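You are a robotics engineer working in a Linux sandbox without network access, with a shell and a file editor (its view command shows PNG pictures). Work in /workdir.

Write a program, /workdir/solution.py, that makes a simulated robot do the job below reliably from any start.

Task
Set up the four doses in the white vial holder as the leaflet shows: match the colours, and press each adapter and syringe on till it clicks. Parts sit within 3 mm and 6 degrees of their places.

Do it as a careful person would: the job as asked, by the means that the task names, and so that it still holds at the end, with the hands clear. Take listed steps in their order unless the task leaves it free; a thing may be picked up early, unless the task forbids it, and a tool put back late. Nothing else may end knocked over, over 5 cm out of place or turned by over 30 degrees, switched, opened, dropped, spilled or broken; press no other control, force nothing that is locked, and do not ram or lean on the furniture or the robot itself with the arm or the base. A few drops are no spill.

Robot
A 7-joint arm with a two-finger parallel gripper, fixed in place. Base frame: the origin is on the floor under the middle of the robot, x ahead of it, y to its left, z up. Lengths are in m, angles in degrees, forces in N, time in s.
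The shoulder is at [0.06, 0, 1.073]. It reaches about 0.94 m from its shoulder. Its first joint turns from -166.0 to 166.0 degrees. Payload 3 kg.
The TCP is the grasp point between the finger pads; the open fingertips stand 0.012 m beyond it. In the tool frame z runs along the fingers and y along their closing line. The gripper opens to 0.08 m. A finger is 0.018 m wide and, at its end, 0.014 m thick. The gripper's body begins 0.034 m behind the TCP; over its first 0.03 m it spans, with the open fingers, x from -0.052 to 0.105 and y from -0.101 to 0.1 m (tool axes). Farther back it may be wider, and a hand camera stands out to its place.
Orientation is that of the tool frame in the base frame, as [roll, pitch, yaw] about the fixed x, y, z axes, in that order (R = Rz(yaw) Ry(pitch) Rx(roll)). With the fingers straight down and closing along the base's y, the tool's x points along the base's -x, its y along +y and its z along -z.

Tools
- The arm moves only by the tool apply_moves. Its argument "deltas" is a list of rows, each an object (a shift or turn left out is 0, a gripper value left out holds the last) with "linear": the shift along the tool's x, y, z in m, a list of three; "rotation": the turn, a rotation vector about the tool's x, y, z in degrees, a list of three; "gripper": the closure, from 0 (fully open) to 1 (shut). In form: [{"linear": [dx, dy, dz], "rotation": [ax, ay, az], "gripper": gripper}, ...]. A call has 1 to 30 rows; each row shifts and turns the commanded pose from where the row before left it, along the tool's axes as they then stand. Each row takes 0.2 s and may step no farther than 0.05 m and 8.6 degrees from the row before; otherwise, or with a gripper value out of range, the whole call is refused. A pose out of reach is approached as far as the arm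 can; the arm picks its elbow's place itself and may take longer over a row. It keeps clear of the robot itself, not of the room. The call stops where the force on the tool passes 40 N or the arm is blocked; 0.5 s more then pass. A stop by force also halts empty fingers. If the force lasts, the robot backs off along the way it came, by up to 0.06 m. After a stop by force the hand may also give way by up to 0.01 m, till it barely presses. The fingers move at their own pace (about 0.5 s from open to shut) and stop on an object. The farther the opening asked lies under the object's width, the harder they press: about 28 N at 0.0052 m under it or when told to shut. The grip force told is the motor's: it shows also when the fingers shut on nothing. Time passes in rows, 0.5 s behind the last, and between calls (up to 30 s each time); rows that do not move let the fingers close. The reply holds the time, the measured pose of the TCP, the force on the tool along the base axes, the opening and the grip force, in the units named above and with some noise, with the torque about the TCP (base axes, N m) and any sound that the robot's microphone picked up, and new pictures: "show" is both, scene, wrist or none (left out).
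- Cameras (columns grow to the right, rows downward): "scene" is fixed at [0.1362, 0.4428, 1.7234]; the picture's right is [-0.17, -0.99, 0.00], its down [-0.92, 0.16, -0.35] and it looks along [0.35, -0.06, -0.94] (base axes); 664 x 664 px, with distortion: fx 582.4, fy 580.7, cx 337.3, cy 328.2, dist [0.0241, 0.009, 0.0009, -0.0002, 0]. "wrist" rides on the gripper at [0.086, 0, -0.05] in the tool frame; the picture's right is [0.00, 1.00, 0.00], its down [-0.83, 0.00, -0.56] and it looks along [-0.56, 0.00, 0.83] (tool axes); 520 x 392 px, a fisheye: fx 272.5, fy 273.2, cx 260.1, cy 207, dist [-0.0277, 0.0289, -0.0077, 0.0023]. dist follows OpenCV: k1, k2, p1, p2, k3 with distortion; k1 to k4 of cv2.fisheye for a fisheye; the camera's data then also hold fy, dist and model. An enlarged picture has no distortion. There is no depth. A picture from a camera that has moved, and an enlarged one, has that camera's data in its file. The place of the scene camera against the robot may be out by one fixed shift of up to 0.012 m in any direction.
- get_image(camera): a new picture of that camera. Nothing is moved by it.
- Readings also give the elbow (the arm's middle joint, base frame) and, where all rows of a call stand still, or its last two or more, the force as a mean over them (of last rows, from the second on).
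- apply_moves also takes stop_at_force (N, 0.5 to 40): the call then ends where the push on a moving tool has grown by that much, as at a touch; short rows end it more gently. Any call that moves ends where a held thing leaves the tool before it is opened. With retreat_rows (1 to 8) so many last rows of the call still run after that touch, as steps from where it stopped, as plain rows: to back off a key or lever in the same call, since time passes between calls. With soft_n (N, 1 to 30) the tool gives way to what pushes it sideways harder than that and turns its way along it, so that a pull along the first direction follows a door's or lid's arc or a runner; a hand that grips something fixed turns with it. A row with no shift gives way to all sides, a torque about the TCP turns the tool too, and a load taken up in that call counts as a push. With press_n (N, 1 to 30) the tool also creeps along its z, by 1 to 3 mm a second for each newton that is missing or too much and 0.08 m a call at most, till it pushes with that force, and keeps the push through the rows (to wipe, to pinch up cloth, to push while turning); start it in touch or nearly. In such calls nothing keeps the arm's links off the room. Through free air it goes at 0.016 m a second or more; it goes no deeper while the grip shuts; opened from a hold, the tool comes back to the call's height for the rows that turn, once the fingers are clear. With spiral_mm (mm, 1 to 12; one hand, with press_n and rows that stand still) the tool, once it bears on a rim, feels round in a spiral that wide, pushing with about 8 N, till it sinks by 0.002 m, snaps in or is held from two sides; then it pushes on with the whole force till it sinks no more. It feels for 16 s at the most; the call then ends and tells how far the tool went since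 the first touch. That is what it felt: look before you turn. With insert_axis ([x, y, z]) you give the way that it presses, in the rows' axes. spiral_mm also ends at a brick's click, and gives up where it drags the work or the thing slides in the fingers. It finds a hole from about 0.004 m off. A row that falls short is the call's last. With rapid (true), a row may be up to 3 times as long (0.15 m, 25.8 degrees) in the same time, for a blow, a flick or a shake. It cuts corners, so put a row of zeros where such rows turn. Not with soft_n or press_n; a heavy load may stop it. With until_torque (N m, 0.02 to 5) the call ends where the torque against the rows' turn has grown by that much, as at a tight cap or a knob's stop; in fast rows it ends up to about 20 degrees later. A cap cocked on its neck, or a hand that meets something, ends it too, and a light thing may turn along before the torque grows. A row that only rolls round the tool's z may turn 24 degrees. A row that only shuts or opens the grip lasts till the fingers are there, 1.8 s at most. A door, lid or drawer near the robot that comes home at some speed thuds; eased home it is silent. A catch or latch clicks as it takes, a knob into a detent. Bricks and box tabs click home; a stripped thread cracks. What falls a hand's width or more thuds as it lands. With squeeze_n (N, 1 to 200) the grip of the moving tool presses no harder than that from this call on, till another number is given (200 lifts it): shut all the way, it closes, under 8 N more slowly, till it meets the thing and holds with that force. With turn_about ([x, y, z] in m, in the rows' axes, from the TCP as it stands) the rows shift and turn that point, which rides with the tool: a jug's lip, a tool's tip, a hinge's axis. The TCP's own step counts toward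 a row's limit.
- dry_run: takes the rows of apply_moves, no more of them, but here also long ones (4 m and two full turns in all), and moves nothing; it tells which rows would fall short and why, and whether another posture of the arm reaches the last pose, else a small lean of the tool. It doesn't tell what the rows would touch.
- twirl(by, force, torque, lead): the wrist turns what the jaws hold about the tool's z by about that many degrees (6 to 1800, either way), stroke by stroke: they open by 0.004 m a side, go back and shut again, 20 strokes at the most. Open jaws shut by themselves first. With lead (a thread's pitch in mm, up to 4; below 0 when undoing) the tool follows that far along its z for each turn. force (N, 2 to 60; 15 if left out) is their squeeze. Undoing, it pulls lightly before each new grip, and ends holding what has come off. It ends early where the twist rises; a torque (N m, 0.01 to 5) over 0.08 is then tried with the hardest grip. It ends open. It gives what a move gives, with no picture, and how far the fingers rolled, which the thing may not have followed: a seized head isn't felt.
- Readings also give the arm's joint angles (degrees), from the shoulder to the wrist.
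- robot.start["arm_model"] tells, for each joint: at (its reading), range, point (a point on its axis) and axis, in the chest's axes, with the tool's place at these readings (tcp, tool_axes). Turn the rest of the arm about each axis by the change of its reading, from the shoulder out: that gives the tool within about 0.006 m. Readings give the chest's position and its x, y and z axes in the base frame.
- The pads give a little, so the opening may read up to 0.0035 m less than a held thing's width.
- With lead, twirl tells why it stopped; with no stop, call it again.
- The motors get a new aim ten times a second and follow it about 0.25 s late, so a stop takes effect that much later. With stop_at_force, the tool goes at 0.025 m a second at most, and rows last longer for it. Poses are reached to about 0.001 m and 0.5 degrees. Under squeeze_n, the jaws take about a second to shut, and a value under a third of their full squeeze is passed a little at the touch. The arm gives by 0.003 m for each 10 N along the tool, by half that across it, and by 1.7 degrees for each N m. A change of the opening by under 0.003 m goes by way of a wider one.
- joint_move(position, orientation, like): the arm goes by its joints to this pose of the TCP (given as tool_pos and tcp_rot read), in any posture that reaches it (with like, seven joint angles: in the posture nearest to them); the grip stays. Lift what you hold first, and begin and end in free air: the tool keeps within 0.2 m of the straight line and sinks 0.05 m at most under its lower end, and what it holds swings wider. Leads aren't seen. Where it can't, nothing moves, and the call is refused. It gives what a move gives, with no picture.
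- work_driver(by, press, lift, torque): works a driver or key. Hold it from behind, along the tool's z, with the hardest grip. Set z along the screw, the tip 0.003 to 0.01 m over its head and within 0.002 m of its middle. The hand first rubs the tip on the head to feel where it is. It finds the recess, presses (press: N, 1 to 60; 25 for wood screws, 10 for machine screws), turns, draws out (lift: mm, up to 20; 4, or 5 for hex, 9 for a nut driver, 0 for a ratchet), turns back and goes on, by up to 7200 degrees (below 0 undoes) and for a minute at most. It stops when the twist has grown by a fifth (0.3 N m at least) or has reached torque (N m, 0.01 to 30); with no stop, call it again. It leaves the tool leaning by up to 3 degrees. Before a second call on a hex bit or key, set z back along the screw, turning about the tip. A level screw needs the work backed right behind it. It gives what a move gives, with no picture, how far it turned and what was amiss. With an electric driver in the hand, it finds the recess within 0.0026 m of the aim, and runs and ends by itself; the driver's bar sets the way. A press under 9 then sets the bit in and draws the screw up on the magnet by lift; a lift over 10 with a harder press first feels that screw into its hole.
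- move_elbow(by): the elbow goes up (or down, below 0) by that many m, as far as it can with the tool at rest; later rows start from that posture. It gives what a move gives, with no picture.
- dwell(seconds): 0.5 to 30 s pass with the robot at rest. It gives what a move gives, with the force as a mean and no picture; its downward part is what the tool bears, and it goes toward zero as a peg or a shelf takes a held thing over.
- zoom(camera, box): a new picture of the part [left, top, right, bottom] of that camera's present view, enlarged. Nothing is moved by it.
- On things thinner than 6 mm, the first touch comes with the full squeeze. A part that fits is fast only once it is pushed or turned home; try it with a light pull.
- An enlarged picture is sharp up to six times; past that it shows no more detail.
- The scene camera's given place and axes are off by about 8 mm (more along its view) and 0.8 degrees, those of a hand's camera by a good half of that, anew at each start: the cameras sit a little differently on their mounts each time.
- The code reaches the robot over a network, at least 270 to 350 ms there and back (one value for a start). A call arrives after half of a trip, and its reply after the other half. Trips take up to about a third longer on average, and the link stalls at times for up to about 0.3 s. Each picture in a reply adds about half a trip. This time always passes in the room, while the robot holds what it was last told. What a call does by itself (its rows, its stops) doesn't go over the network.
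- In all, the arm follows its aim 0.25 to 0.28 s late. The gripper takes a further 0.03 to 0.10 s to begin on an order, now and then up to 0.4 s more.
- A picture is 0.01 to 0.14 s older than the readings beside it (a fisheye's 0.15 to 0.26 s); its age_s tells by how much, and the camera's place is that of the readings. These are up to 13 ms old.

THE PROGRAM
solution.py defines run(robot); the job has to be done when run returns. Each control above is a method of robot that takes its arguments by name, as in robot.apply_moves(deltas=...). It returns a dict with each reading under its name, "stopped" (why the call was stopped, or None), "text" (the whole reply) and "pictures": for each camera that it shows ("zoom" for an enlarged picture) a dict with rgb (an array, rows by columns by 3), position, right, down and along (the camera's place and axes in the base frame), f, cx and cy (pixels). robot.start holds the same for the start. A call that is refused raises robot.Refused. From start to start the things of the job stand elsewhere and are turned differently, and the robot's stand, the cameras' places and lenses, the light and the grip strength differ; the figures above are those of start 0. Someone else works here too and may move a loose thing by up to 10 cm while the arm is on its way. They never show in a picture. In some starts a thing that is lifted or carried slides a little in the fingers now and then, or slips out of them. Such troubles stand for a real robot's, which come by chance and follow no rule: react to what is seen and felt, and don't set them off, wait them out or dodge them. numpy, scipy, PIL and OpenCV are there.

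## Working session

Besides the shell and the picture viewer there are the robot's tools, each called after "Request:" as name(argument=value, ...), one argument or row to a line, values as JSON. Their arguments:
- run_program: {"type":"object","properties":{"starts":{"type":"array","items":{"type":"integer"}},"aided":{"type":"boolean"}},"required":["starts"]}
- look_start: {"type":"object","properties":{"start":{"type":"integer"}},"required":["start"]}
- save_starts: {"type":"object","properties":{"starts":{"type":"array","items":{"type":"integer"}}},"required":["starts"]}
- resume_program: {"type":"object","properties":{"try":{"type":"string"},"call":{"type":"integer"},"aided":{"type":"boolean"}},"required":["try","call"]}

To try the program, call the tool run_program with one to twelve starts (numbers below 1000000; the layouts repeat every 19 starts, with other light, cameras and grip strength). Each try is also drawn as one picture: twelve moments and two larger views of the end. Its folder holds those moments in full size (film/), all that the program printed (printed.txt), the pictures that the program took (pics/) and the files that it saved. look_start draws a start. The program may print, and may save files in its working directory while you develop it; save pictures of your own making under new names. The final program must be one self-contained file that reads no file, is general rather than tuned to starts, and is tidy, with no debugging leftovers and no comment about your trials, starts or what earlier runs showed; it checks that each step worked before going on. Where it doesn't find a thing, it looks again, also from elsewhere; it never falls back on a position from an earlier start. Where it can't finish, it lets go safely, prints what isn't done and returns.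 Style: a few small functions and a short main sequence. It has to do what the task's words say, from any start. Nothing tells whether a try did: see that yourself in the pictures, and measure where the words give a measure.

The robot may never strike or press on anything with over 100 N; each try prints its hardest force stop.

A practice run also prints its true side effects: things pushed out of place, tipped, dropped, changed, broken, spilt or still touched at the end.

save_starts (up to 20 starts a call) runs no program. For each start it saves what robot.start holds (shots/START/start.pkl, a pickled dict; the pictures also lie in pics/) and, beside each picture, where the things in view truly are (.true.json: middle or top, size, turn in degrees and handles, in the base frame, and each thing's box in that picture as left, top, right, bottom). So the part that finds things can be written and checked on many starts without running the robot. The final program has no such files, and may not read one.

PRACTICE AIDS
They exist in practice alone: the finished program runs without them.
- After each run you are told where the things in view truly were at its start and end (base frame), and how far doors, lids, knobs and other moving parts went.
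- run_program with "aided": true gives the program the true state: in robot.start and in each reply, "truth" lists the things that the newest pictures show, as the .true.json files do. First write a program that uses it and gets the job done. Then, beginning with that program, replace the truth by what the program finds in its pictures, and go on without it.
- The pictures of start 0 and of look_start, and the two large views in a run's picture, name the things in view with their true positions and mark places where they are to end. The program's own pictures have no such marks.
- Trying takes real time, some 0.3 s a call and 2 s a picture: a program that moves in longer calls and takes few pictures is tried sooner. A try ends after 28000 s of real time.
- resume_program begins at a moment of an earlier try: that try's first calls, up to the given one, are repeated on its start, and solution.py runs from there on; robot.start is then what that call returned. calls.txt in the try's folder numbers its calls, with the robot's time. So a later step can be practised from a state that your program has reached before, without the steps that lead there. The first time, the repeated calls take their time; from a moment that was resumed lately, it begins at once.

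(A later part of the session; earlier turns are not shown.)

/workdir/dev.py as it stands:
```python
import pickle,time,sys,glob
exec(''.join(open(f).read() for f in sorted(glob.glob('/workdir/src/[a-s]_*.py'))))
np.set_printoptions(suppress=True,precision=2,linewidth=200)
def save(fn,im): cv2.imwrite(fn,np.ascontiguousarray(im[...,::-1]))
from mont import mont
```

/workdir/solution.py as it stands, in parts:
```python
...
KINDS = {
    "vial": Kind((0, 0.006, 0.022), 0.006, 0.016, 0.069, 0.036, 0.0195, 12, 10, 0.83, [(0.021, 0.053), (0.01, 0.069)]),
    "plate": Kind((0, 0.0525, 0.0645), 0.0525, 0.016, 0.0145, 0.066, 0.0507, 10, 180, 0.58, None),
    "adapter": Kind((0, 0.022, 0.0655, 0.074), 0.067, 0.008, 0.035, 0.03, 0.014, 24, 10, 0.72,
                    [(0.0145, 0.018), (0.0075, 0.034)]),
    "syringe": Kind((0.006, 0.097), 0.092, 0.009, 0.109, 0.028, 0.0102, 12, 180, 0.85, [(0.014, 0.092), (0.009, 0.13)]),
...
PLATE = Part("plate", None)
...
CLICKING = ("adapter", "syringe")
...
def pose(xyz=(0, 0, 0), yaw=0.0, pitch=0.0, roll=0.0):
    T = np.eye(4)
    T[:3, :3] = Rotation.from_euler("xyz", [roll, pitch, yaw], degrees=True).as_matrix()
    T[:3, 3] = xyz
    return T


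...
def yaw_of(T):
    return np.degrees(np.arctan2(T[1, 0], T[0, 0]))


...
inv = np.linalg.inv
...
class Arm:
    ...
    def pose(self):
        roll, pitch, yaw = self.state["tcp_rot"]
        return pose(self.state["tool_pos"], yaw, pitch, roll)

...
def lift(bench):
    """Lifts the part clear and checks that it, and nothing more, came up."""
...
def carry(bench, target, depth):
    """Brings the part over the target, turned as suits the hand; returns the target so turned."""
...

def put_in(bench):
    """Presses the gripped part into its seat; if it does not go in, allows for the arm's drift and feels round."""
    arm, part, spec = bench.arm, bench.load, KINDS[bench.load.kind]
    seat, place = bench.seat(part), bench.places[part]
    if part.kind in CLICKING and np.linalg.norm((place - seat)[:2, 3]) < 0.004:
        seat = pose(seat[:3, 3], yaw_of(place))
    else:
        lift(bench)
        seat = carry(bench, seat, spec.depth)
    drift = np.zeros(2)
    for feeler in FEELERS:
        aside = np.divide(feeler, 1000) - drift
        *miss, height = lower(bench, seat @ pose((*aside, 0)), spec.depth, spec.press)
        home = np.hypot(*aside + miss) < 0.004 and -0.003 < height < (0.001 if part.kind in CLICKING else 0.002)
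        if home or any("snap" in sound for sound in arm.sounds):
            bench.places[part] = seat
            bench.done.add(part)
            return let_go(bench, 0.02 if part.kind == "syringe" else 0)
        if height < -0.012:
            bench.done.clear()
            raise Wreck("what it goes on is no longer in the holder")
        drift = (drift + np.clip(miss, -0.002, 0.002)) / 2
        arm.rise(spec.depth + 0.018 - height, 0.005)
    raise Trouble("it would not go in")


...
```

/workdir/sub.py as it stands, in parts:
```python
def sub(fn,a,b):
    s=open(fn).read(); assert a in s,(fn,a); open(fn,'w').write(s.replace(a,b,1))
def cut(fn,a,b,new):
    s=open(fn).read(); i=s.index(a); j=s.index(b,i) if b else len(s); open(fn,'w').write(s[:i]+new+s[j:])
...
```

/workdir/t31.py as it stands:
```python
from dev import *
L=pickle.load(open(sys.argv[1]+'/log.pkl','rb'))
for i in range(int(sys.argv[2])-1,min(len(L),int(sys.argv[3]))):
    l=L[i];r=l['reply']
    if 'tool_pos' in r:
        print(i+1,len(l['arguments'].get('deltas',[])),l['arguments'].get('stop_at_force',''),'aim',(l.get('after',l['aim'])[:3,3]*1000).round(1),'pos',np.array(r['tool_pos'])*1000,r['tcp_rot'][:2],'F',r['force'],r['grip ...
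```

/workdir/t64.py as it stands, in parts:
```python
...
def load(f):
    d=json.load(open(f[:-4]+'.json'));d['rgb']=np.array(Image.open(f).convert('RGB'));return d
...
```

```bash
cd /workdir; cat > e26.py <<'E'
from sub import *
cut(F,'def put_in(bench):','    drift = np.zeros(2)','''def bring(bench):
    """Takes the gripped part to its seat, unless it lies there already; returns the seat, turned as the part is."""
    part = bench.load
    seat, place = bench.seat(part), bench.places[part]
    away = np.linalg.norm((place - seat)[:2, 3])
    if part.kind in CLICKING and away < 0.004:
        return pose(seat[:3, 3], yaw_of(place))
    lift(bench)
    if part == PLATE and away < 0.035:
        return seat @ pose(yaw=180 * round(yaw_of(inv(seat) @ place) / 180))
    return carry(bench, seat, KINDS[part.kind].depth)


def put_in(bench):
    """Presses the gripped part into its seat; if it does not go in, allows for the arm's drift and feels round."""
    arm, part, spec = bench.arm, bench.load, KINDS[bench.load.kind]
    seat, drift = bring(bench), np.zeros(2)
''')
sub(F,'''    drift = np.zeros(2)
''','')
E
python e26.py; ./build.sh src/z_dev.py; sed -n '/^def bring/,/^def stand_up/p' solution.py; for d in 019_start12 019_start16; do grep -A12 "slipped out" runs/$d/printed.txt | head -20; done; grep -l "parking.* -0\.\|parking.* 0.00[0-3]" runs/03[5-9]*/notes.txt runs/043*/notes.txt | sed 's/.*start//; s/\/.*//' | while read s; do echo -n "$((s%19)) "; done
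```

```text
def bring(bench):
    """Takes the gripped part to its seat, unless it lies there already; returns the seat, turned as the part is."""
    part = bench.load
    seat, place = bench.seat(part), bench.places[part]
    away = np.linalg.norm((place - seat)[:2, 3])
    if part.kind in CLICKING and away < 0.004:
        return pose(seat[:3, 3], yaw_of(place))
    lift(bench)
    if part == PLATE and away < 0.035:
        return seat @ pose(yaw=180 * round(yaw_of(inv(seat) @ place) / 180))
    return carry(bench, seat, KINDS[part.kind].depth)


def put_in(bench):
    """Presses the gripped part into its seat; if it does not go in, allows for the arm's drift and feels round."""
    arm, part, spec = bench.arm, bench.load, KINDS[bench.load.kind]
    seat, drift = bring(bench), np.zeros(2)
    for feeler in FEELERS:
        aside = np.divide(feeler, 1000) - drift
        *miss, height = lower(bench, seat @ pose((*aside, 0)), spec.depth, spec.press)
        home = np.hypot(*aside + miss) < 0.004 and -0.003 < height < (0.001 if part.kind in CLICKING else 0.002)
        if home or any("snap" in sound for sound in arm.sounds):
            bench.places[part] = seat
            bench.done.add(part)
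            return let_go(bench)
        if height < -0.012:
            bench.done.clear()
            raise Wreck("what it goes on is no longer in the holder")
        drift = (drift + np.clip(miss, -0.002, 0.002)) / 2
        arm.rise(spec.depth + 0.018 - height, 0.005)
    raise Trouble("it would not go in")


def stand_up(bench, part):
adapter 1 it slipped out
adapter 3 it slipped out
0 12 13 17 5 6 13 15 16 17 15 15 5 10 11 12 15 15 5 6 11 13 16 17 0 1 15 
```

```bash
cd /workdir; grep -B7 -A8 "TROUBLE plate" runs/043_start1041/notes.txt | grep -v -E "stock (adapter|syringe)"; python t31.py runs/043_start1041 115 121; grep -E "pressed|pick|^\[[0-9]+\] plate|over " runs/043_start1024/notes.txt | awk -F'[][]' '$2<270' | cut -c1-100
```

```text
[110]   seated vial 1 0.8500 0.0021
[110]   seated vial 2 0.8000 0.0023
[110]   seated vial 3 0.6600 0.0032
[113] plate 0.9728 [427.3 424.5 740. ] -40.7537 [0.6 0.6 0. ]
[113]   across -0.0125
[113]   along 0.0125 94 0 [ 0.   0.  17.5]
[115]   hoverplate 0.9559 [0.2 0.5 0. ] 0.0275
[120] TROUBLE plate None the hand met something on its way down
[138]   stock plate None [1.03, 0.15, 0.16]
116 3  aim [427.5 425.  792.5] pos [426.5 423.6 793.3] [179.9, 0.2] F [-0.8, 0.1, 0.9] 0.0477 0.0  
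117 3 5 aim [427.5 425.  785. ] pos [428.1 425.5 783.4] [179.8, -0.2] F [0.0, 1.6, 0.0] 0.0477 0.1  
118 2 5 aim [427.5 425.  775.9] pos [427.7 425.1 776.1] [-180.0, 0.3] F [-0.1, -1.3, 0.9] 0.0477 0.1  
119 2 5 aim [427.5 425.  768.5] pos [428.5 424.7 769.7] [-179.5, 0.1] F [0.1, -0.5, 0.3] 0.0477 0.1  
120 6 4 aim [426.6 425.7 765. ] pos [426.6 425.7 765. ] [179.8, -0.3] F [-1.0, 0.0, 0.3] 0.0477 0.1 stopped in row 4: the force on the tool changed by as much a 
121 3  aim [427.5 425.  805. ] pos [427.8 424.4 804.8] [179.8, -0.3] F [-0.4, -0.5, -0.7] 0.0477 0.1  
[25] pick vial 0 -10 0 0 0.0216
[27]   hover 0.9333 [1.6 0.6 0.4] 0.6000
[41]   over [-0.9 -0.3]
[43]   pressed [ 0.4  0.4 14.8] 0.4000 []
[48]   over [0.1 0.3]
[50]   pressed [ 0.2  0.7 14.8] 0.3000 []
[55]   over [-0.8 -0.2]
[57]   pressed [ 0.9  0.1 -0.4] 0.3000 []
[59] pick vial 1 -10 0 0 0.0355
[61]   hover 1.0000 [ 1.9 -0.2  0.2] 0.4000
[75]   over [0.7 0.7]
[77]   pressed [ 0.4  0.3 14.4] 0.2000 []
[82]   over [0.2 0.1]
[84]   pressed [ 1.   0.  -0.4] 1.1000 []
[86] pick vial 2 -10 0 0 0.0373
[88]   hover 0.9333 [ 1.9 -0.1  0.4] 0.6000
[102]   over [ 1.  -0.2]
[104]   pressed [-0.1 -0.1 -0.4] 0.1000 []
[106] pick vial 3 -10 0 0 0.0273
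[108]   hover 0.9889 [1.8 0.6 0.5] 0.5000
[122]   over [0.1 1.3]
[124]   pressed [-0.9 -0.5 -0.3] 0.3000 []
[133] plate 0.9837 [426.4 453.1 740. ] -43.1946 [0.5 0.5 0. ]
[149]   over [-0.3  0.7]
[151]   pressed [-0.9  0.1  0.5] 0.1000 []
[155] plate 0.8424 [329.2 388.7 804.5] -45.5527 [0.1 0.5 0. ]
[172]   over [0.3 0. ]
[174]   pressed [ 0.4  0.1 -0.2] 0.4000 []
[181] pick adapter 0 -80 0 0 0.0220
[184]   hover 0.9560 [ 0.6  1.1 -0.2] 0.3000
[198]   over [ 0.1 -0.9]
[200]   pressed [-0.1  0.6  0.4] 0.5000 ['snap']
[202] pick adapter 1 -80 0 0 0.0350
[204]   hover 0.9560 [0.9 0.  0. ] 0.3000
[218]   over [ 0.8 -0.1]
[220]   pressed [ 0.8  0.2 -0.2] 0.5000 ['snap']
[222] pick adapter 2 -80 0 0 0.0607
[224]   hover 0.9670 [-0.3 -0.6 -0.1] 0.3000
[238]   over [-0.2  0.2]
[240]   pressed [-1.5  0.3 -0.3] 0.3000 ['snap']
[242] pick adapter 3 -80 0 0 0.0194
[244]   hover 0.9451 [ 0.5 -0.1 -0.4] 0.2000
[258]   over [ 0.3 -0. ]
[260]   pressed [ 0.1  0.9 -0.2] 0.3000 ['snap']
[267] pick syringe 0 5 0 0 0.0045
```

```bash
cd /workdir; ls; cat build.sh final.sh; wc -l src/*.py solution.py
```

```text
__pycache__
base.py
build.sh
dev.py
e1.py
e10.py
e11.py
e12.py
e13.py
e14.py
e15.py
e16.py
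e17.py
e18.py
e19.py
e2.py
e20.py
e21.py
e22.py
e23.py
e24.py
e25.py
e26.py
e3.py
e4.py
e5.py
e6.py
e7.py
e8.py
e9.py
final.sh
geo.py
mc.py
mo.py
mont.py
notes.txt
pics
rep.py
runs
shots
solution.py
src
start0
sub.py
t1.py
t10.py
t11.py
t12.py
t13.py
t14.py
t15.py
t16.py
t17.py
t18.py
t19.py
t2.py
t20.py
t21.py
t22.py
t23.py
t24.py
t25.py
t26.py
t27.py
t28.py
t29.py
t3.py
t30.py
t31.py
t32.py
t33.py
t34.py
t35.py
t36.py
t37.py
t38.py
t39.py
t4.py
t40.py
t41.py
t42.py
t43.py
t44.py
t45.py
t46.py
t47.py
t48.py
t49.py
t5.py
t50.py
t51.py
t52.py
t53.py
t54.py
t55.py
t56.py
t57.py
t58.py
t59.py
t6.py
t60.py
t61.py
t62.py
t63.py
t64.py
t7.py
t70.py
t8.py
t9.py
tmp
#!/bin/bash
cd /workdir; cat src/[a-s]_*.py $@ > solution.py; python3 -m pyflakes solution.py 2>/dev/null; python3 -m py_compile solution.py
#!/bin/sh
cat src/[a-s]_*.py | grep -v -E '^\s*(debug\(|change = inv)' > solution.py
   346 src/a_core.py
   145 src/b_sight.py
   151 src/c_parts.py
    66 src/d_room.py
   112 src/e_bench.py
   360 src/f_work.py
    20 src/y_drop.py
    19 src/y_exp.py
    30 src/y_hook.py
    25 src/y_piv.py
    36 src/y_tip.py
    41 src/z_dev.py
  1221 solution.py
  2572 total
```

```bash
cd /workdir; cat src/a_core.py src/f_work.py
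```

```text
"""Sets up the four doses: vials into their wells, neck plate, adapters, syringes.

Lengths are in m and angles in degrees unless a name says otherwise. A pose is a 4 x 4 matrix.
"""
from collections import namedtuple
from contextlib import suppress
from functools import cache, cached_property

import cv2
import numpy as np
from scipy.ndimage import gaussian_filter1d
from scipy.optimize import least_squares
from scipy.spatial.transform import Rotation

UP = np.array([0.0, 0.0, 1.0])
SHOULDER = np.array([0.06, 0.0, 1.073])
TABLE = 0.74

# The holder's frame: on the table under its middle, x along the wells, y away from the labels.
HOLDER_TOP, PLATE_TOP = 0.022, 0.013
WELLS = (np.arange(4) - 1.5) * 0.062
POSTS = (-0.131, 0.131)
LABEL = -0.0319

# How far a fit may shift and turn (radians) a thing: flat on the table, standing, in its seat, in the fingers.
FLAT = [0.01, 0.01, 1e-9, 1e-9, 1e-9, 0.05]
STANDING = [0.005, 0.005, 0.0005, 0.015, 0.015, 1e-9]
SEATED = [0.003, 0.003, 0.003, 0.03, 0.03, 1e-9]
IN_HAND = {"vial": [0.002, 0.001, 0.003, 0.005, 0.05, 0.005],
           "plate": [0.002, 0.001, 0.003, 0.005, 0.05, 0.005],
           "adapter": [0.0005, 0.001, 0.0005, 0.005, 0.006, 0.005],
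           "syringe": [0.002, 0.001, 0.003, 0.005, 0.05, 0.1]}

# The gap that is wanted round the hand, and the overlap of its generous outline at which a move is given up.
ROOM, CLASH = 0.003, 0.008

# rests: heights over the table at which the part may stand, the usual one first; seat: its height in its place;
# depth: how far it goes in; grip: height of the TCP over its foot; opening, width: of the fingers round it and on it;
# press: in N; turn: steps of yaw that leave it alike; clear: the share of its outline that shows in the fingers;
# profile: radii and the heights up to which they hold.
Kind = namedtuple("Kind", "rests seat depth grip opening width press turn clear profile")
KINDS = {
    "vial": Kind((0, 0.006, 0.022), 0.006, 0.016, 0.069, 0.036, 0.0195, 12, 10, 0.83, [(0.021, 0.053), (0.01, 0.069)]),
    "plate": Kind((0, 0.0525, 0.0645), 0.0525, 0.016, 0.0145, 0.066, 0.0507, 10, 180, 0.58, None),
    "adapter": Kind((0, 0.022, 0.0655, 0.074), 0.067, 0.008, 0.035, 0.03, 0.014, 24, 10, 0.72,
                    [(0.0145, 0.018), (0.0075, 0.034)]),
    "syringe": Kind((0.006, 0.097), 0.092, 0.009, 0.109, 0.028, 0.0102, 12, 180, 0.85, [(0.014, 0.092), (0.009, 0.13)]),
}
Part = namedtuple("Part", "kind colour")
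PLATE = Part("plate", None)
PARTS = [Part(kind, colour) for kind in KINDS for colour in ([None] if kind == "plate" else range(4))]
CLICKING = ("adapter", "syringe")

# Places of the hand to look from, in the holder's frame: along it, behind it, height, yaw and lean.
OVERVIEW = [(0, -0.1, 0.3, -90, 15), (0.18, -0.1, 0.32, -90, 20), (0.2, 0.06, 0.32, -90, 20),
            (0.12, 0.05, 0.32, -30, 25), (0, 0.06, 0.32, -90, 0), (-0.18, 0.06, 0.3, -130, 15),
            (-0.16, -0.1, 0.3, -90, 20)]
CLOSE_UPS = [(-0.03, 0, 0.17, -165, 0), (-0.04, -0.03, 0.17, -130, 20), (0, 0.03, 0.2, -90, -15),
             (0.02, -0.03, 0.17, -60, 20), (0.04, 0, 0.19, -10, 0)]
FRONT = [(-0.06, -0.1, 0.27, -115, -10), (0.06, -0.1, 0.27, -65, -10)]

# Where to aim, in mm from a seat, each time that a part does not go in.
FEELERS = [(0, 0), (0, 0), (0, 0), (1.5, 0), (0, 1.5), (-1.5, 0), (0, -1.5), (3, 0), (-3, 0)]

# Boxes of the hand camera's picture to enlarge.
WIDE, MIDDLE, NEAR = [110, 40, 410, 340], [110, 70, 410, 370], [145, 162, 375, 392]


class Trouble(Exception):
    """A step did not work."""


class Wreck(Trouble):
    """What was already built has come apart, so that trying again is of no use."""


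# ---------------------------------------------------------------- poses

def pose(xyz=(0, 0, 0), yaw=0.0, pitch=0.0, roll=0.0):
    T = np.eye(4)
    T[:3, :3] = Rotation.from_euler("xyz", [roll, pitch, yaw], degrees=True).as_matrix()
    T[:3, 3] = xyz
    return T


def nudge(step):
    """The pose for a shift and a rotation vector in radians."""
    T = pose(step[:3])
    T[:3, :3] = Rotation.from_rotvec(step[3:]).as_matrix()
    return T


def hand(xyz, yaw, lean=0.0):
    """Fingers down, the camera's side towards yaw; lean turns the fingers towards that side."""
    return pose(xyz, yaw, -lean, 180)


def put(T, points):
    return np.asarray(points, float) @ T[:3, :3].T + T[:3, 3]


def shifted(T, by):
    return pose(by) @ T


def yaw_of(T):
    return np.degrees(np.arctan2(T[1, 0], T[0, 0]))


def tilt_of(T):
    """The angle between the pose's z and the vertical, up or down."""
    return np.degrees(np.arccos(min(abs(T[2, 2]), 1)))


def unit(v):
    return v / (np.linalg.norm(v, axis=-1, keepdims=True) + 1e-12)


inv = np.linalg.inv
MOUNT = pose((0.086, 0, -0.05), pitch=-34.08) @ pose(yaw=90)  # the hand's camera, in the tool frame
WORK_AREA = pose((0.4, 0.3, TABLE)), 0.4  # the middle and half size of the table within reach
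LYING = pose((0, 0, 0.021), pitch=90)  # a vial on its side
SLIDES = [pose((x, 0, z), pitch=tilt)  # ways in which a part may have slid in the fingers
          for tilt in (0, -8, 8) for x in (0, -0.004, 0.004) for z in (0, 0.004, -0.003, 0.008, 0.013)]


# ---------------------------------------------------------------- pictures

class Lens:
    """What the pictures tell about a camera: its mounting error and how it shows the colours."""

    def __init__(self):
        self.error, self.white, self.colours, self.table = np.zeros(6), None, None, None


class View:
    """A picture with its camera, and maps of what shows in it."""

    def __init__(self, picture, lens, opening=None):
        self.data, self.lens, self.opening = picture, lens, opening
        axes = np.array([picture["right"], picture["down"], picture["along"]]).T
        self.given = pose(picture["position"])
        self.given[:3, :3] = Rotation.from_matrix(axes).as_matrix()

    @property
    def camera(self):
        return self.given @ nudge(self.lens.error)

    @property
    def tool(self):
        return self.given @ inv(MOUNT)

    @cached_property
    def rgb(self):
        rgb = self.data["rgb"].astype(np.float32)
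        return rgb / (np.percentile(rgb.min(2), 97) if self.lens.white is None else self.lens.white)

    @cached_property
    def pale(self):
        return np.minimum(self.rgb.min(2), 1.1)

    @cached_property
    def vivid(self):
        return np.ptp(self.rgb, axis=2) / (self.rgb.max(2) + 0.05)

    @cached_property
    def hue(self):
        return chroma(cv2.GaussianBlur(self.rgb, (0, 0), 0.7))

    @cached_property
    def covered(self):
        """How much each pixel differs from the bare table (0 to 1)."""
        return np.minimum(np.linalg.norm(self.hue - self.lens.table, axis=2) / np.linalg.norm(self.lens.table), 1)

    @cached_property
    def sharp(self):
        """How much each pixel lies on an edge (0 to 1)."""
        smooth = cv2.GaussianBlur(self.rgb, (0, 0), 0.8)
        slope = np.linalg.norm(np.hypot(cv2.Sobel(smooth, -1, 1, 0), cv2.Sobel(smooth, -1, 0, 1)), axis=2)
        return slope / (slope + 0.25)

    @cached_property
    def tints(self):
        """For each of the four colours, how much each pixel is like it (0 to 1)."""
        hue, colours = self.hue, self.lens.colours
        strength, match = hue @ colours.T / (colours ** 2).sum(1), unit(hue) @ unit(colours).T
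        return np.clip(strength / 0.3 - 1.1, 0, 1) * np.clip((match - 0.88) / 0.07, 0, 1)

    def project(self, points):
        d = self.data
        x, y, z = np.moveaxis(put(inv(self.camera), points), -1, 0)
        centre = np.array([d["cx"], d["cy"]])
        if d.get("model") == "fisheye":
            r = np.hypot(x, y) + 1e-12
            angle = np.minimum(np.arctan2(r, z), 1.5)
            gain, centre = angle * np.polyval([*d["dist"][::-1], 1], angle ** 2) / r, centre - 0.5
        else:
            gain = 1 / np.maximum(z, 1e-3)
            if "dist" in d:
                gain = gain * np.polyval([d["dist"][1], d["dist"][0], 1], (x * x + y * y) * gain ** 2)
        return np.stack([x * gain * d["f"], y * gain * d.get("fy", d["f"])], -1) + centre

    def sample(self, image, points):
        """The image's values where these points show; NaN outside the picture."""
        return pixels(image, self.project(points))

    def hidden(self, points):
        """Which points lie behind the fingers."""
        if self.opening is None:
            return np.zeros(points.shape[:-1], bool)
        x, y, z = np.moveaxis(put(inv(self.tool), points) - MOUNT[:3, 3], -1, 0)
        part = -0.077 / np.minimum(x, -1e-6)
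        return (part < 1) & (part * z < 0.064) & (part * np.abs(y) > 0.38 * self.opening)


def pixels(image, at):
    """The image's values at these places; NaN outside it."""
    values = cv2.remap(image, at.reshape(-1, *at.shape[-2:]).astype(np.float32), None, cv2.INTER_LINEAR,
                       borderValue=[np.nan] * 4)
    return values.reshape(at.shape[:-1] + image.shape[2:])


def chroma(rgb):
    level = np.log(rgb + 0.04)
    return level - level.mean(-1, keepdims=True)


# ---------------------------------------------------------------- the arm

class Arm:
    """Keeps track of the commanded pose, the newest readings and what was heard."""

    def __init__(self, robot):
        self.robot, self.lens = robot, Lens()
        self.state, self.sounds = robot.start, []
        self.aim = self.home = self.pose

    @property
    def pose(self):
        roll, pitch, yaw = self.state["tcp_rot"]
        return pose(self.state["tool_pos"], yaw, pitch, roll)

    @property
    def width(self):
        return self.state["grip_width"]

    def call(self, control, **arguments):
        try:
            reply = getattr(self.robot, control)(**arguments)
        except self.robot.Refused as refusal:
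            raise Trouble(f"the robot refused: {refusal}")
        if "tool_pos" in reply:
            self.state = reply
        if "heard" in reply:
            self.sounds.append(str(reply["heard"]))
        return reply

    def move(self, *goals, step=0.04, width=None, rest=1, **options):
        """Goes through the poses; returns True if it got there without a stop."""
        path = [self.aim] + [T for a, b in zip((self.aim,) + goals, goals) for T in line(a, b, step)]
        rows = [{"linear": row[:3, 3].tolist(),
                 "rotation": Rotation.from_matrix(row[:3, :3]).as_rotvec(degrees=True).tolist()}
                for row in (inv(a) @ b for a, b in zip(path, path[1:]))] + [{} for _ in range(rest)]
        if width is not None:
            rows[0]["gripper"] = 1 - width / 0.08
        for first in range(0, len(rows), 30):
            reply = self.call("apply_moves", deltas=rows[first:first + 30], **options)
            if reply["stopped"] or "out of reach" in reply["text"]:
                self.aim = self.pose
                return False
        self.aim = path[-1]
        return True

    def ease(self, goal, stages=3):
        """Comes to the goal in stages, each from the measured pose, to make up for friction; False at a touch."""
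        for left in range(stages, 0, -1):
            self.aim = self.pose
            stage = shifted(goal, (self.aim - goal)[2, 3] * (1 - 1 / left) * UP)
            if not self.move(stage, step=0.004, rest=0, stop_at_force=5):
                return False
        self.aim = self.pose
        return True

    def feel(self, goal, force, step=0.003):
        """Goes down to the goal, or till the push has grown by force; returns True if it met something."""
        met = not self.move(goal, step=step, stop_at_force=force)
        if met:
            self.aim = shifted(goal, (self.pose - goal)[2, 3] * UP)
        return met

    def shut(self):
        """Shuts the fingers, once more if a jolt has halted them."""
        return self.move(width=0) or self.move(width=0)

    def rise(self, height, step=0.02, rest=0):
        return self.move(shifted(self.aim, height * UP), step=step, rest=rest)

    def swing(self, goal):
        """Goes to the goal by the joints, in the posture with the elbow upright."""
        towards, now = easiest_yaw(goal) - 225, self.state["joint angles"]
        with suppress(Trouble):
            self.call("joint_move", position=goal[:3, 3].tolist(),
                      orientation=Rotation.from_matrix(goal[:3, :3]).as_euler("xyz", degrees=True).tolist(),
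                      like=[towards, 0, 0, now[3], 0, now[5], towards + 180 - wrist_yaw(goal)])
        self.aim = self.pose

    def unwind(self):
        """High over the table, rights the elbow if it has wandered aside, so that the arm keeps its reach."""
        if abs(self.state["joint angles"][2]) > 15 and self.aim[2, 3] > TABLE + 0.25:
            self.swing(self.aim)

    def withdraw(self):
        """Rises clear of the things; if the arm's posture bars that, it goes by its joints to where it began."""
        if not self.move(reachable(shifted(self.aim, max(TABLE + 0.3 - self.aim[2, 3], 0) * UP)), rest=0):
            self.swing(self.home)

    def look(self, box=None):
        if box is None:
            return View(self.call("get_image", camera="wrist")["pictures"]["wrist"], self.lens, self.width)
        return View(self.call("zoom", camera="wrist", box=box)["pictures"]["zoom"], self.lens, self.width)


def easiest_yaw(T):
    """The yaw at which the last joint is in the middle of its range, for a tool at this place."""
    x, y, _ = T[:3, 3] - SHOULDER
    return np.degrees(np.arctan2(y, x)) + 225


def wrist_yaw(T):
    """The tool's yaw, counted so that it runs without a jump over the last joint's range."""
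    middle = easiest_yaw(T)
    return (yaw_of(T) - middle + 180) % 360 - 180 + middle


def line(start, goal, step):
    """Poses along a straight line up to the goal, turning the way round that the last joint allows."""
    turn = wrist_yaw(goal) - wrist_yaw(start)
    rest = Rotation.from_matrix((inv(pose(yaw=turn) @ start) @ goal)[:3, :3]).as_rotvec()
    shift = goal[:3, 3] - start[:3, 3]
    count = int(max(1, np.ceil(np.linalg.norm(shift) / step),
                    np.ceil((abs(turn) + np.degrees(np.linalg.norm(rest))) / 8.4)))
    poses = []
    for part in np.arange(1, count + 1) / count:
        poses.append(pose(yaw=turn * part) @ start @ nudge([0, 0, 0, *rest * part]))
        poses[-1][:3, 3] = start[:3, 3] + shift * part
    return poses


# ---------------------------------------------------------------- taking and setting parts

def best_hand(bench, part, opening, *choices):
    """The roomiest hand pose in reach and its room, from the first list of choices that gives room enough.

    Where several have room, it is one that needs little leaning and turning.
    """
    boxes, points, easy = hand_boxes(opening), bench.obstacles(part), wrist_yaw(bench.arm.aim)
    points = points[np.linalg.norm((points - sum(choices, [])[0][:3, 3])[:, :2], axis=1) < 0.3]

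    def merit(T):
        room = gap(T, boxes, points)
        return 5 * min(room, 0.005) + 0.2 * min(room, 0.02) - 4e-4 * tilt_of(T) - 2.5e-5 * abs(wrist_yaw(T) - easy)
< truncated lines 362-379 >
...what they hold."""
    arm = bench.arm
    come_down(arm, grip, opening)
    arm.shut()
    held = inv(arm.pose) @ bench.places[part]
    squared_by_pads = nudge([0, 0, 0, *np.cross(held[:3, 2], held[:3, 2] * [1, 0, 1])])
    bench.load, bench.held, bench.opening = part, squared_by_pads @ held, opening
    if measure(bench, [np.eye(4)]) < 0.45 or abs((bench.held @ inv(held))[0, 3]) > 0.004:
        let_go(bench)
        raise Trouble("it does not sit right in the fingers")


def lift(bench):
    """Lifts the part clear and checks that it, and nothing more, came up."""
    arm, height = bench.arm, 0.05 if bench.load.kind == "syringe" else 0.01
    arm.rise(height, 0.01, rest=3)
    debug("  weight", arm.state["mean force"])
    if arm.state["grasp_force"] < 5 or not bench.holding:
        let_go(bench)
        raise Trouble("it slipped out")
    if arm.state["mean force"][2] < -4:
        arm.feel(shifted(arm.aim, -height * UP), 8)
        let_go(bench)
        raise Trouble("something came up with it")
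    measure(bench)


def pick(bench, part):
    """Grips a round part that stands upright."""
    arm, spec, place = bench.arm, KINDS[part.kind], bench.places[part]
    grips = [place @ hand((spec.grip + abs(lean) * 7e-5) * UP, yaw, lean)
             for yaw in range(0, 360, spec.turn) for lean in (0, -10, 10, 20, 30, 40)]
    rolled = [grip @ pose(roll=roll) for grip in grips for roll in (-8, 8) if part.kind == "adapter"]
    grip, room = best_hand(bench, part, spec.opening, grips, rolled)
    if room < -CLASH:
        raise Trouble("the hand can't get to it")
    debug("pick", *part, round(yaw_of(inv(bench.holder) @ grip)), round(np.degrees(np.arcsin(grip[2, 0]))), round(np.degrees(np.arcsin(grip[2, 1]))), room)
    bench.travel(shifted(grip, 0.05 * UP), width=0.06)
    share, stands = fit_part([arm.look(WIDE)], part, pose(place[:3, 3], yaw_of(grip)), STANDING)
    debug("  hover", share, (stands - place)[:3, 3], round(tilt_of(stands), 1))
    if share < 0.5:
        raise Trouble("it is no longer where it was seen")
    bench.places[part] = stands
    take(bench, part, shifted(grip, put(stands, spec.grip * UP) - put(place, spec.grip * UP)), spec.opening)


def measure(bench, slides=SLIDES):
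    """Notes where the part now sits in the fingers; returns how well its outline fits there."""
    part, view = bench.load, bench.arm.look(WIDE if bench.load == PLATE else NEAR)
    if not bench.holding:
        raise Trouble("it is not in the fingers")
    best, held, clear = -np.inf, bench.held, KINDS[part.kind].clear
    for slide in slides:
        share, seen = fit_part([view], part, view.tool @ slide @ bench.held, IN_HAND[part.kind], view.tool)
        slid = inv(view.tool) @ seen @ inv(bench.held)
        score = share - 0.008 * tilt_of(slid) - 4 * np.linalg.norm(slid[:3, 3])
        if score > best:
            best, held = score, slid @ bench.held
        if best > clear:
            break
    change = inv(bench.held) @ held
    debug("  held", bench.arm.width, round(best, 2), change[:3, 3], "tilt %.1f" % np.degrees(change[0, 2]), "yaw %.1f" % yaw_of(change), slide[:3, 3])
    if best > clear - 0.2:
        bench.held = held
    return best


def carry(bench, target, depth):
    """Brings the part over the target, turned as suits the hand; returns the target so turned."""
    goals = [target @ pose(yaw=yaw) @ inv(bench.held) for yaw in range(0, 360, KINDS[bench.load.kind].turn)]
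    choices = [goals[:1], goals[1:]] if bench.load == PLATE else [goals]
    goal, room = best_hand(bench, bench.load, bench.opening, *choices)
    if room < -CLASH:
        raise Trouble("the hand can't get to its place")
    debug("  carry", round(yaw_of(inv(bench.holder) @ goal)), room)
    bench.travel(shifted(goal, (depth + 0.018) * UP))
    return goal @ bench.held


def lower(bench, target, depth, force):
    """Lines the part up over the target and presses it down; returns how far from the target it ended."""
    arm = bench.arm
    measure(bench)
    goal = target @ inv(bench.held)
    arm.sounds.clear()
    if arm.ease(shifted(goal, min(depth + 0.003, (arm.pose - goal)[2, 3]) * UP)):
        debug("  over", (arm.pose - goal)[:2, 3])
        arm.feel(shifted(goal, -0.016 * UP), force)
    measure(bench)
    left = inv(target) @ arm.pose @ bench.held
    debug("  pressed", left[:3, 3], round(tilt_of(left), 1), arm.sounds)
    return left[:3, 3]


def let_go(bench):
    """Opens the fingers and rises; if the part comes along, sets it back and tries anew.

    The thumb rest of a syringe that has slid can stick in a pad, so the loosened fingers first slide down off it.
    """
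    arm, kind, start = bench.arm, bench.load.kind, bench.arm.aim
    bench.load, slid = None, max(inv(bench.held)[2, 3] - KINDS[kind].grip, 0)
    for deeper in (0.003, 0.009, 0.015):
        if kind == "syringe":
            arm.move(width=0.015)
            arm.feel(shifted(start, -(slid + deeper) * UP), 30)
            debug("  slid down", slid, (arm.pose - start)[2, 3], arm.state["force"], arm.state["stopped"])
        arm.move(width=bench.opening)
        if arm.move(shifted(start, 0.04 * UP), step=0.005, rest=0, stop_at_force=1.5):
            return
        debug("NOTE came along", deeper, arm.state["force"])
        arm.feel(start, 8)
    arm.rise(0.04)


def set_down(bench, spot):
    """Stands the part gently on the spot."""
    depth = 0.036 if bench.load.kind == "syringe" else 0
    bench.places[bench.load] = spot = carry(bench, spot, depth)
    lower(bench, spot, depth, 4)
    let_go(bench)


def bring(bench):
    """Takes the gripped part to its seat, unless it lies there already; returns the seat, turned as the part is."""
    part = bench.load
    seat, place = bench.seat(part), bench.places[part]
    away = np.linalg.norm((place - seat)[:2, 3])
    if part.kind in CLICKING and away < 0.004:
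        return pose(seat[:3, 3], yaw_of(place))
    lift(bench)
    if part == PLATE and away < 0.035:
        return seat @ pose(yaw=180 * round(yaw_of(inv(seat) @ place) / 180))
    return carry(bench, seat, KINDS[part.kind].depth)


def put_in(bench):
    """Presses the gripped part into its seat; if it does not go in, allows for the arm's drift and feels round."""
    arm, part, spec = bench.arm, bench.load, KINDS[bench.load.kind]
    seat, drift = bring(bench), np.zeros(2)
    for feeler in FEELERS:
        aside = np.divide(feeler, 1000) - drift
        *miss, height = lower(bench, seat @ pose((*aside, 0)), spec.depth, spec.press)
        home = np.hypot(*aside + miss) < 0.004 and -0.003 < height < (0.001 if part.kind in CLICKING else 0.002)
        if home or any("snap" in sound for sound in arm.sounds):
            bench.places[part] = seat
            bench.done.add(part)
            return let_go(bench)
        if height < -0.012:
            bench.done.clear()
            raise Wreck("what it goes on is no longer in the holder")
        drift = (drift + np.clip(miss, -0.002, 0.002)) / 2
        arm.rise(spec.depth + 0.018 - height, 0.005)
    raise Trouble("it would not go in")


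def stand_up(bench, part):
    """Takes a lying vial aslant by its cap and raises it so far that it settles on its foot."""
    def aslant(*ways):
        return [ground @ pose((0.067, 0, 0.021), roll=roll) @ pose(pitch=lean) @ hand(0.006 * UP, yaw)
                for yaw, lean in ways for roll in (0, -12, 12)]
    arm, place = bench.arm, bench.places[part]
    ground = place @ inv(LYING)
    slanted, flatter = aslant((180, 30), (180, 40), (0, 25)), aslant((180, 20), (0, 10), (0, 0))
    grip, room = best_hand(bench, part, 0.034, slanted, flatter)
    debug("stand up", room, grip is not None and round(np.degrees(np.arcsin(grip[2, 0]))))
    if room < -ROOM:
        raise Trouble("it has fallen where the hand has no room")
    bench.travel(shifted(grip, 0.06 * UP), width=0.06)
    view = arm.look(WIDE)
    share, lies = best_of(fit_part([view], part, ground @ pose((x, -6e-4 * turn, 0), turn) @ LYING, FLAT, ground)
                          for turn in (0, -7, 7) for x in (0, -0.004, 0.004))
    debug("  hover", share, (lies - place)[:3, 3], yaw_of(inv(ground) @ lies @ inv(LYING)))
    if share < 0.4:
        raise Trouble("it is no longer where it was seen")
    come_down(arm, lies @ inv(place) @ grip, 0.034)
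    arm.shut()
    settled = lies @ pose((0.021, 0, 0), pitch=-20) @ pose((-0.021, 0, 0))
    bench.load, bench.held, bench.opening = part, inv(arm.pose) @ settled, 0.05
    carry(bench, ground @ pose((0.035, 0, 0)), 0)
    arm.feel(shifted(arm.aim, -0.025 * UP), 3)
    let_go(bench)


# ---------------------------------------------------------------- the neck plate

def view_plate(bench):
    """Looks at the plate from close by and returns its exact pose."""
    plate = bench.places[PLATE]
    side = -90 if abs(yaw_of(inv(bench.holder) @ plate)) < 90 else 90
    bench.travel(reachable(plate @ pose(yaw=side) @ hand((0.015, 0, 0.2), 0)), width=0.08)
    view = bench.arm.look(WIDE)
    _, plate = spot_plate([view], plate, 0.015, 0.001, range(-4, 5))
    share, plate = fit_part([view], PLATE, plate, FLAT)
    debug("plate", share, plate[:3, 3], yaw_of(plate), (plate - bench.places[PLATE])[:3, 3])
    if share < 0.5:
        raise Trouble("it is no longer where it was seen")
    bench.places[PLATE] = plate
    return plate


def take_plate(bench, grip, opening):
    """Goes over the grip, makes sure that the plate still lies there, and takes it."""
    bench.travel(shifted(grip, 0.04 * UP), width=opening)
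    share, plate = fit_part([bench.arm.look(WIDE)], PLATE, bench.places[PLATE], FLAT)
    debug("  hoverplate", share, (plate - bench.places[PLATE])[:3, 3], yaw_of(inv(plate) @ bench.places[PLATE]))
    if share < 0.45:
        raise Trouble("it is no longer where it was seen")
    grip, bench.places[PLATE] = plate @ inv(bench.places[PLATE]) @ grip, plate
    take(bench, PLATE, grip, opening)


def grip_across(bench, plate):
    """The best grip across the middle of a plate at this pose, and its room; by choice one that need not turn it."""
    spec = KINDS["plate"]
    height = spec.grip if plate[2, 3] < TABLE + 0.05 else 0.011
    grips = [plate @ hand((u, 0, height), yaw) for yaw in (0, 180) for u in (0, -0.008, 0.008)]
    direct = [grip for grip in grips if in_reach(bench.seat(PLATE) @ inv(plate) @ grip)]
    return best_hand(bench, PLATE, spec.opening, direct, grips)


def parking(bench, plate):
    """A free spot near by at which the plate can be taken across its middle; failing that, on top of the vials."""
    points, box = bench.obstacles(PLATE), bounds(shape("plate"))
    now = put(inv(bench.holder), plate[:3, 3])[1]
    spots = [bench.holder @ pose((u, now + v, 0)) for u in (-0.062, 0, 0.062) for v in np.arange(-0.05, 0.051, 0.005)]
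    rooms = np.array([min(gap(spot, box, points), grip_across(bench, spot)[1], 0.012) for spot in spots])
    best = np.argmax(rooms - 0.03 * np.linalg.norm(np.array(spots)[:, :3, 3] - plate[:3, 3], axis=1))
    debug("  parking", put(inv(bench.holder), spots[best][:3, 3]), rooms[best])
    return spots[best] if rooms[best] > ROOM + 0.0015 else bench.holder @ pose((WELLS[1], 0, KINDS["plate"].rests[2]))


def park_plate(bench, plate):
    """Lifts the plate by two of its holes and lays it where its sides are free."""
    def by_holes(*middles):
        return [plate @ hand((u, 0, 0.0055), yaw, lean) @ pose((0, 0, -0.012))
                for u in middles for yaw in (90, 270) for lean in (0, 5, 10, -5, -10)]
    grip, room = best_hand(bench, PLATE, 0.048, by_holes(0), by_holes(-0.062, 0.062))
    if room < 0:
        raise Trouble("there is no room to take it")
    debug("  along", room, round(yaw_of(inv(bench.holder) @ grip)), round(tilt_of(grip)), put(inv(plate), grip[:3, 3]))
    take_plate(bench, grip, 0.048)
    lift(bench)
    set_down(bench, parking(bench, plate))


def pick_plate(bench):
    """Grips the plate across its middle, after moving it if the hand has no room for that."""
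    for _ in range(3):
        plate = view_plate(bench)
        grip, room = grip_across(bench, plate)
        debug("  across", room)
        if room > ROOM:
            return take_plate(bench, grip, KINDS["plate"].opening)
        park_plate(bench, plate)
    raise Trouble("there is no room to take it")


# ---------------------------------------------------------------- the job

def name(part):
    return "the neck plate" if part == PLATE else f"the {part.kind} of dose {part.colour + 1}"


def free_hand(bench):
    """Stands what the hand holds back where it came from, or else right where it is, and lifts the hand."""
    arm = bench.arm
    try:
        if bench.holding:
            set_down(bench, bench.places[bench.load])
    except Trouble:
        if bench.holding:
            arm.feel(shifted(arm.aim, (TABLE - arm.aim[2, 3]) * UP), 4, 0.005)
            let_go(bench)
    bench.load = None
    arm.rise(0.04)
    arm.withdraw()


def set_part(bench, part):
    """Puts one part into its seat; after any trouble it looks the table over, each time from elsewhere."""
    for aside in (None, (0, 0), (0.04, -0.03), (-0.04, -0.04), (0, -0.07), (0.02, 0)):
        try:
            if aside:
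                bench.take_stock(bench.look_from(OVERVIEW, aside=aside))
            if part in bench.places and tilt_of(bench.places[part]) > 45:
                stand_up(bench, part)
                bench.take_stock(bench.look_from(OVERVIEW))
            if part not in bench.places or tilt_of(bench.places[part]) > 45:
                raise Trouble("it was not found standing")
            if part == PLATE:
                pick_plate(bench)
            else:
                pick(bench, part)
            return put_in(bench)
        except Trouble as trouble:
            print(f"Trouble with {name(part)}: {trouble}.")
            debug("TROUBLE", *part, trouble)
            free_hand(bench)
            if isinstance(trouble, Wreck):
                break
    raise Trouble(f"{name(part)} could not be set")


def set_all(bench, kind):
    """Sets the parts of one kind, looks them over, and finds and sets again any that do not show in their seats."""
    parts = [part for part in PARTS if part.kind == kind]
    for part in parts:
        set_part(bench, part)
    again = bench.amiss(parts)
    if again:
        print("Setting again:", ", ".join(map(name, again)))
        debug("NOTE amiss", again)
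        bench.done.difference_update(again)
        bench.take_stock(bench.look_from(OVERVIEW))
    for part in again:
        set_part(bench, part)


def run(robot):
    bench = Bench(Arm(robot))
    try:
        bench.find_holder()
        for kind in KINDS:
            set_all(bench, kind)
        print("All four doses are set up.")
    except Trouble as trouble:
        print(f"Stopped: {trouble}. Not done:", ", ".join(name(part) for part in PARTS if part not in bench.done))
    bench.arm.withdraw()
```

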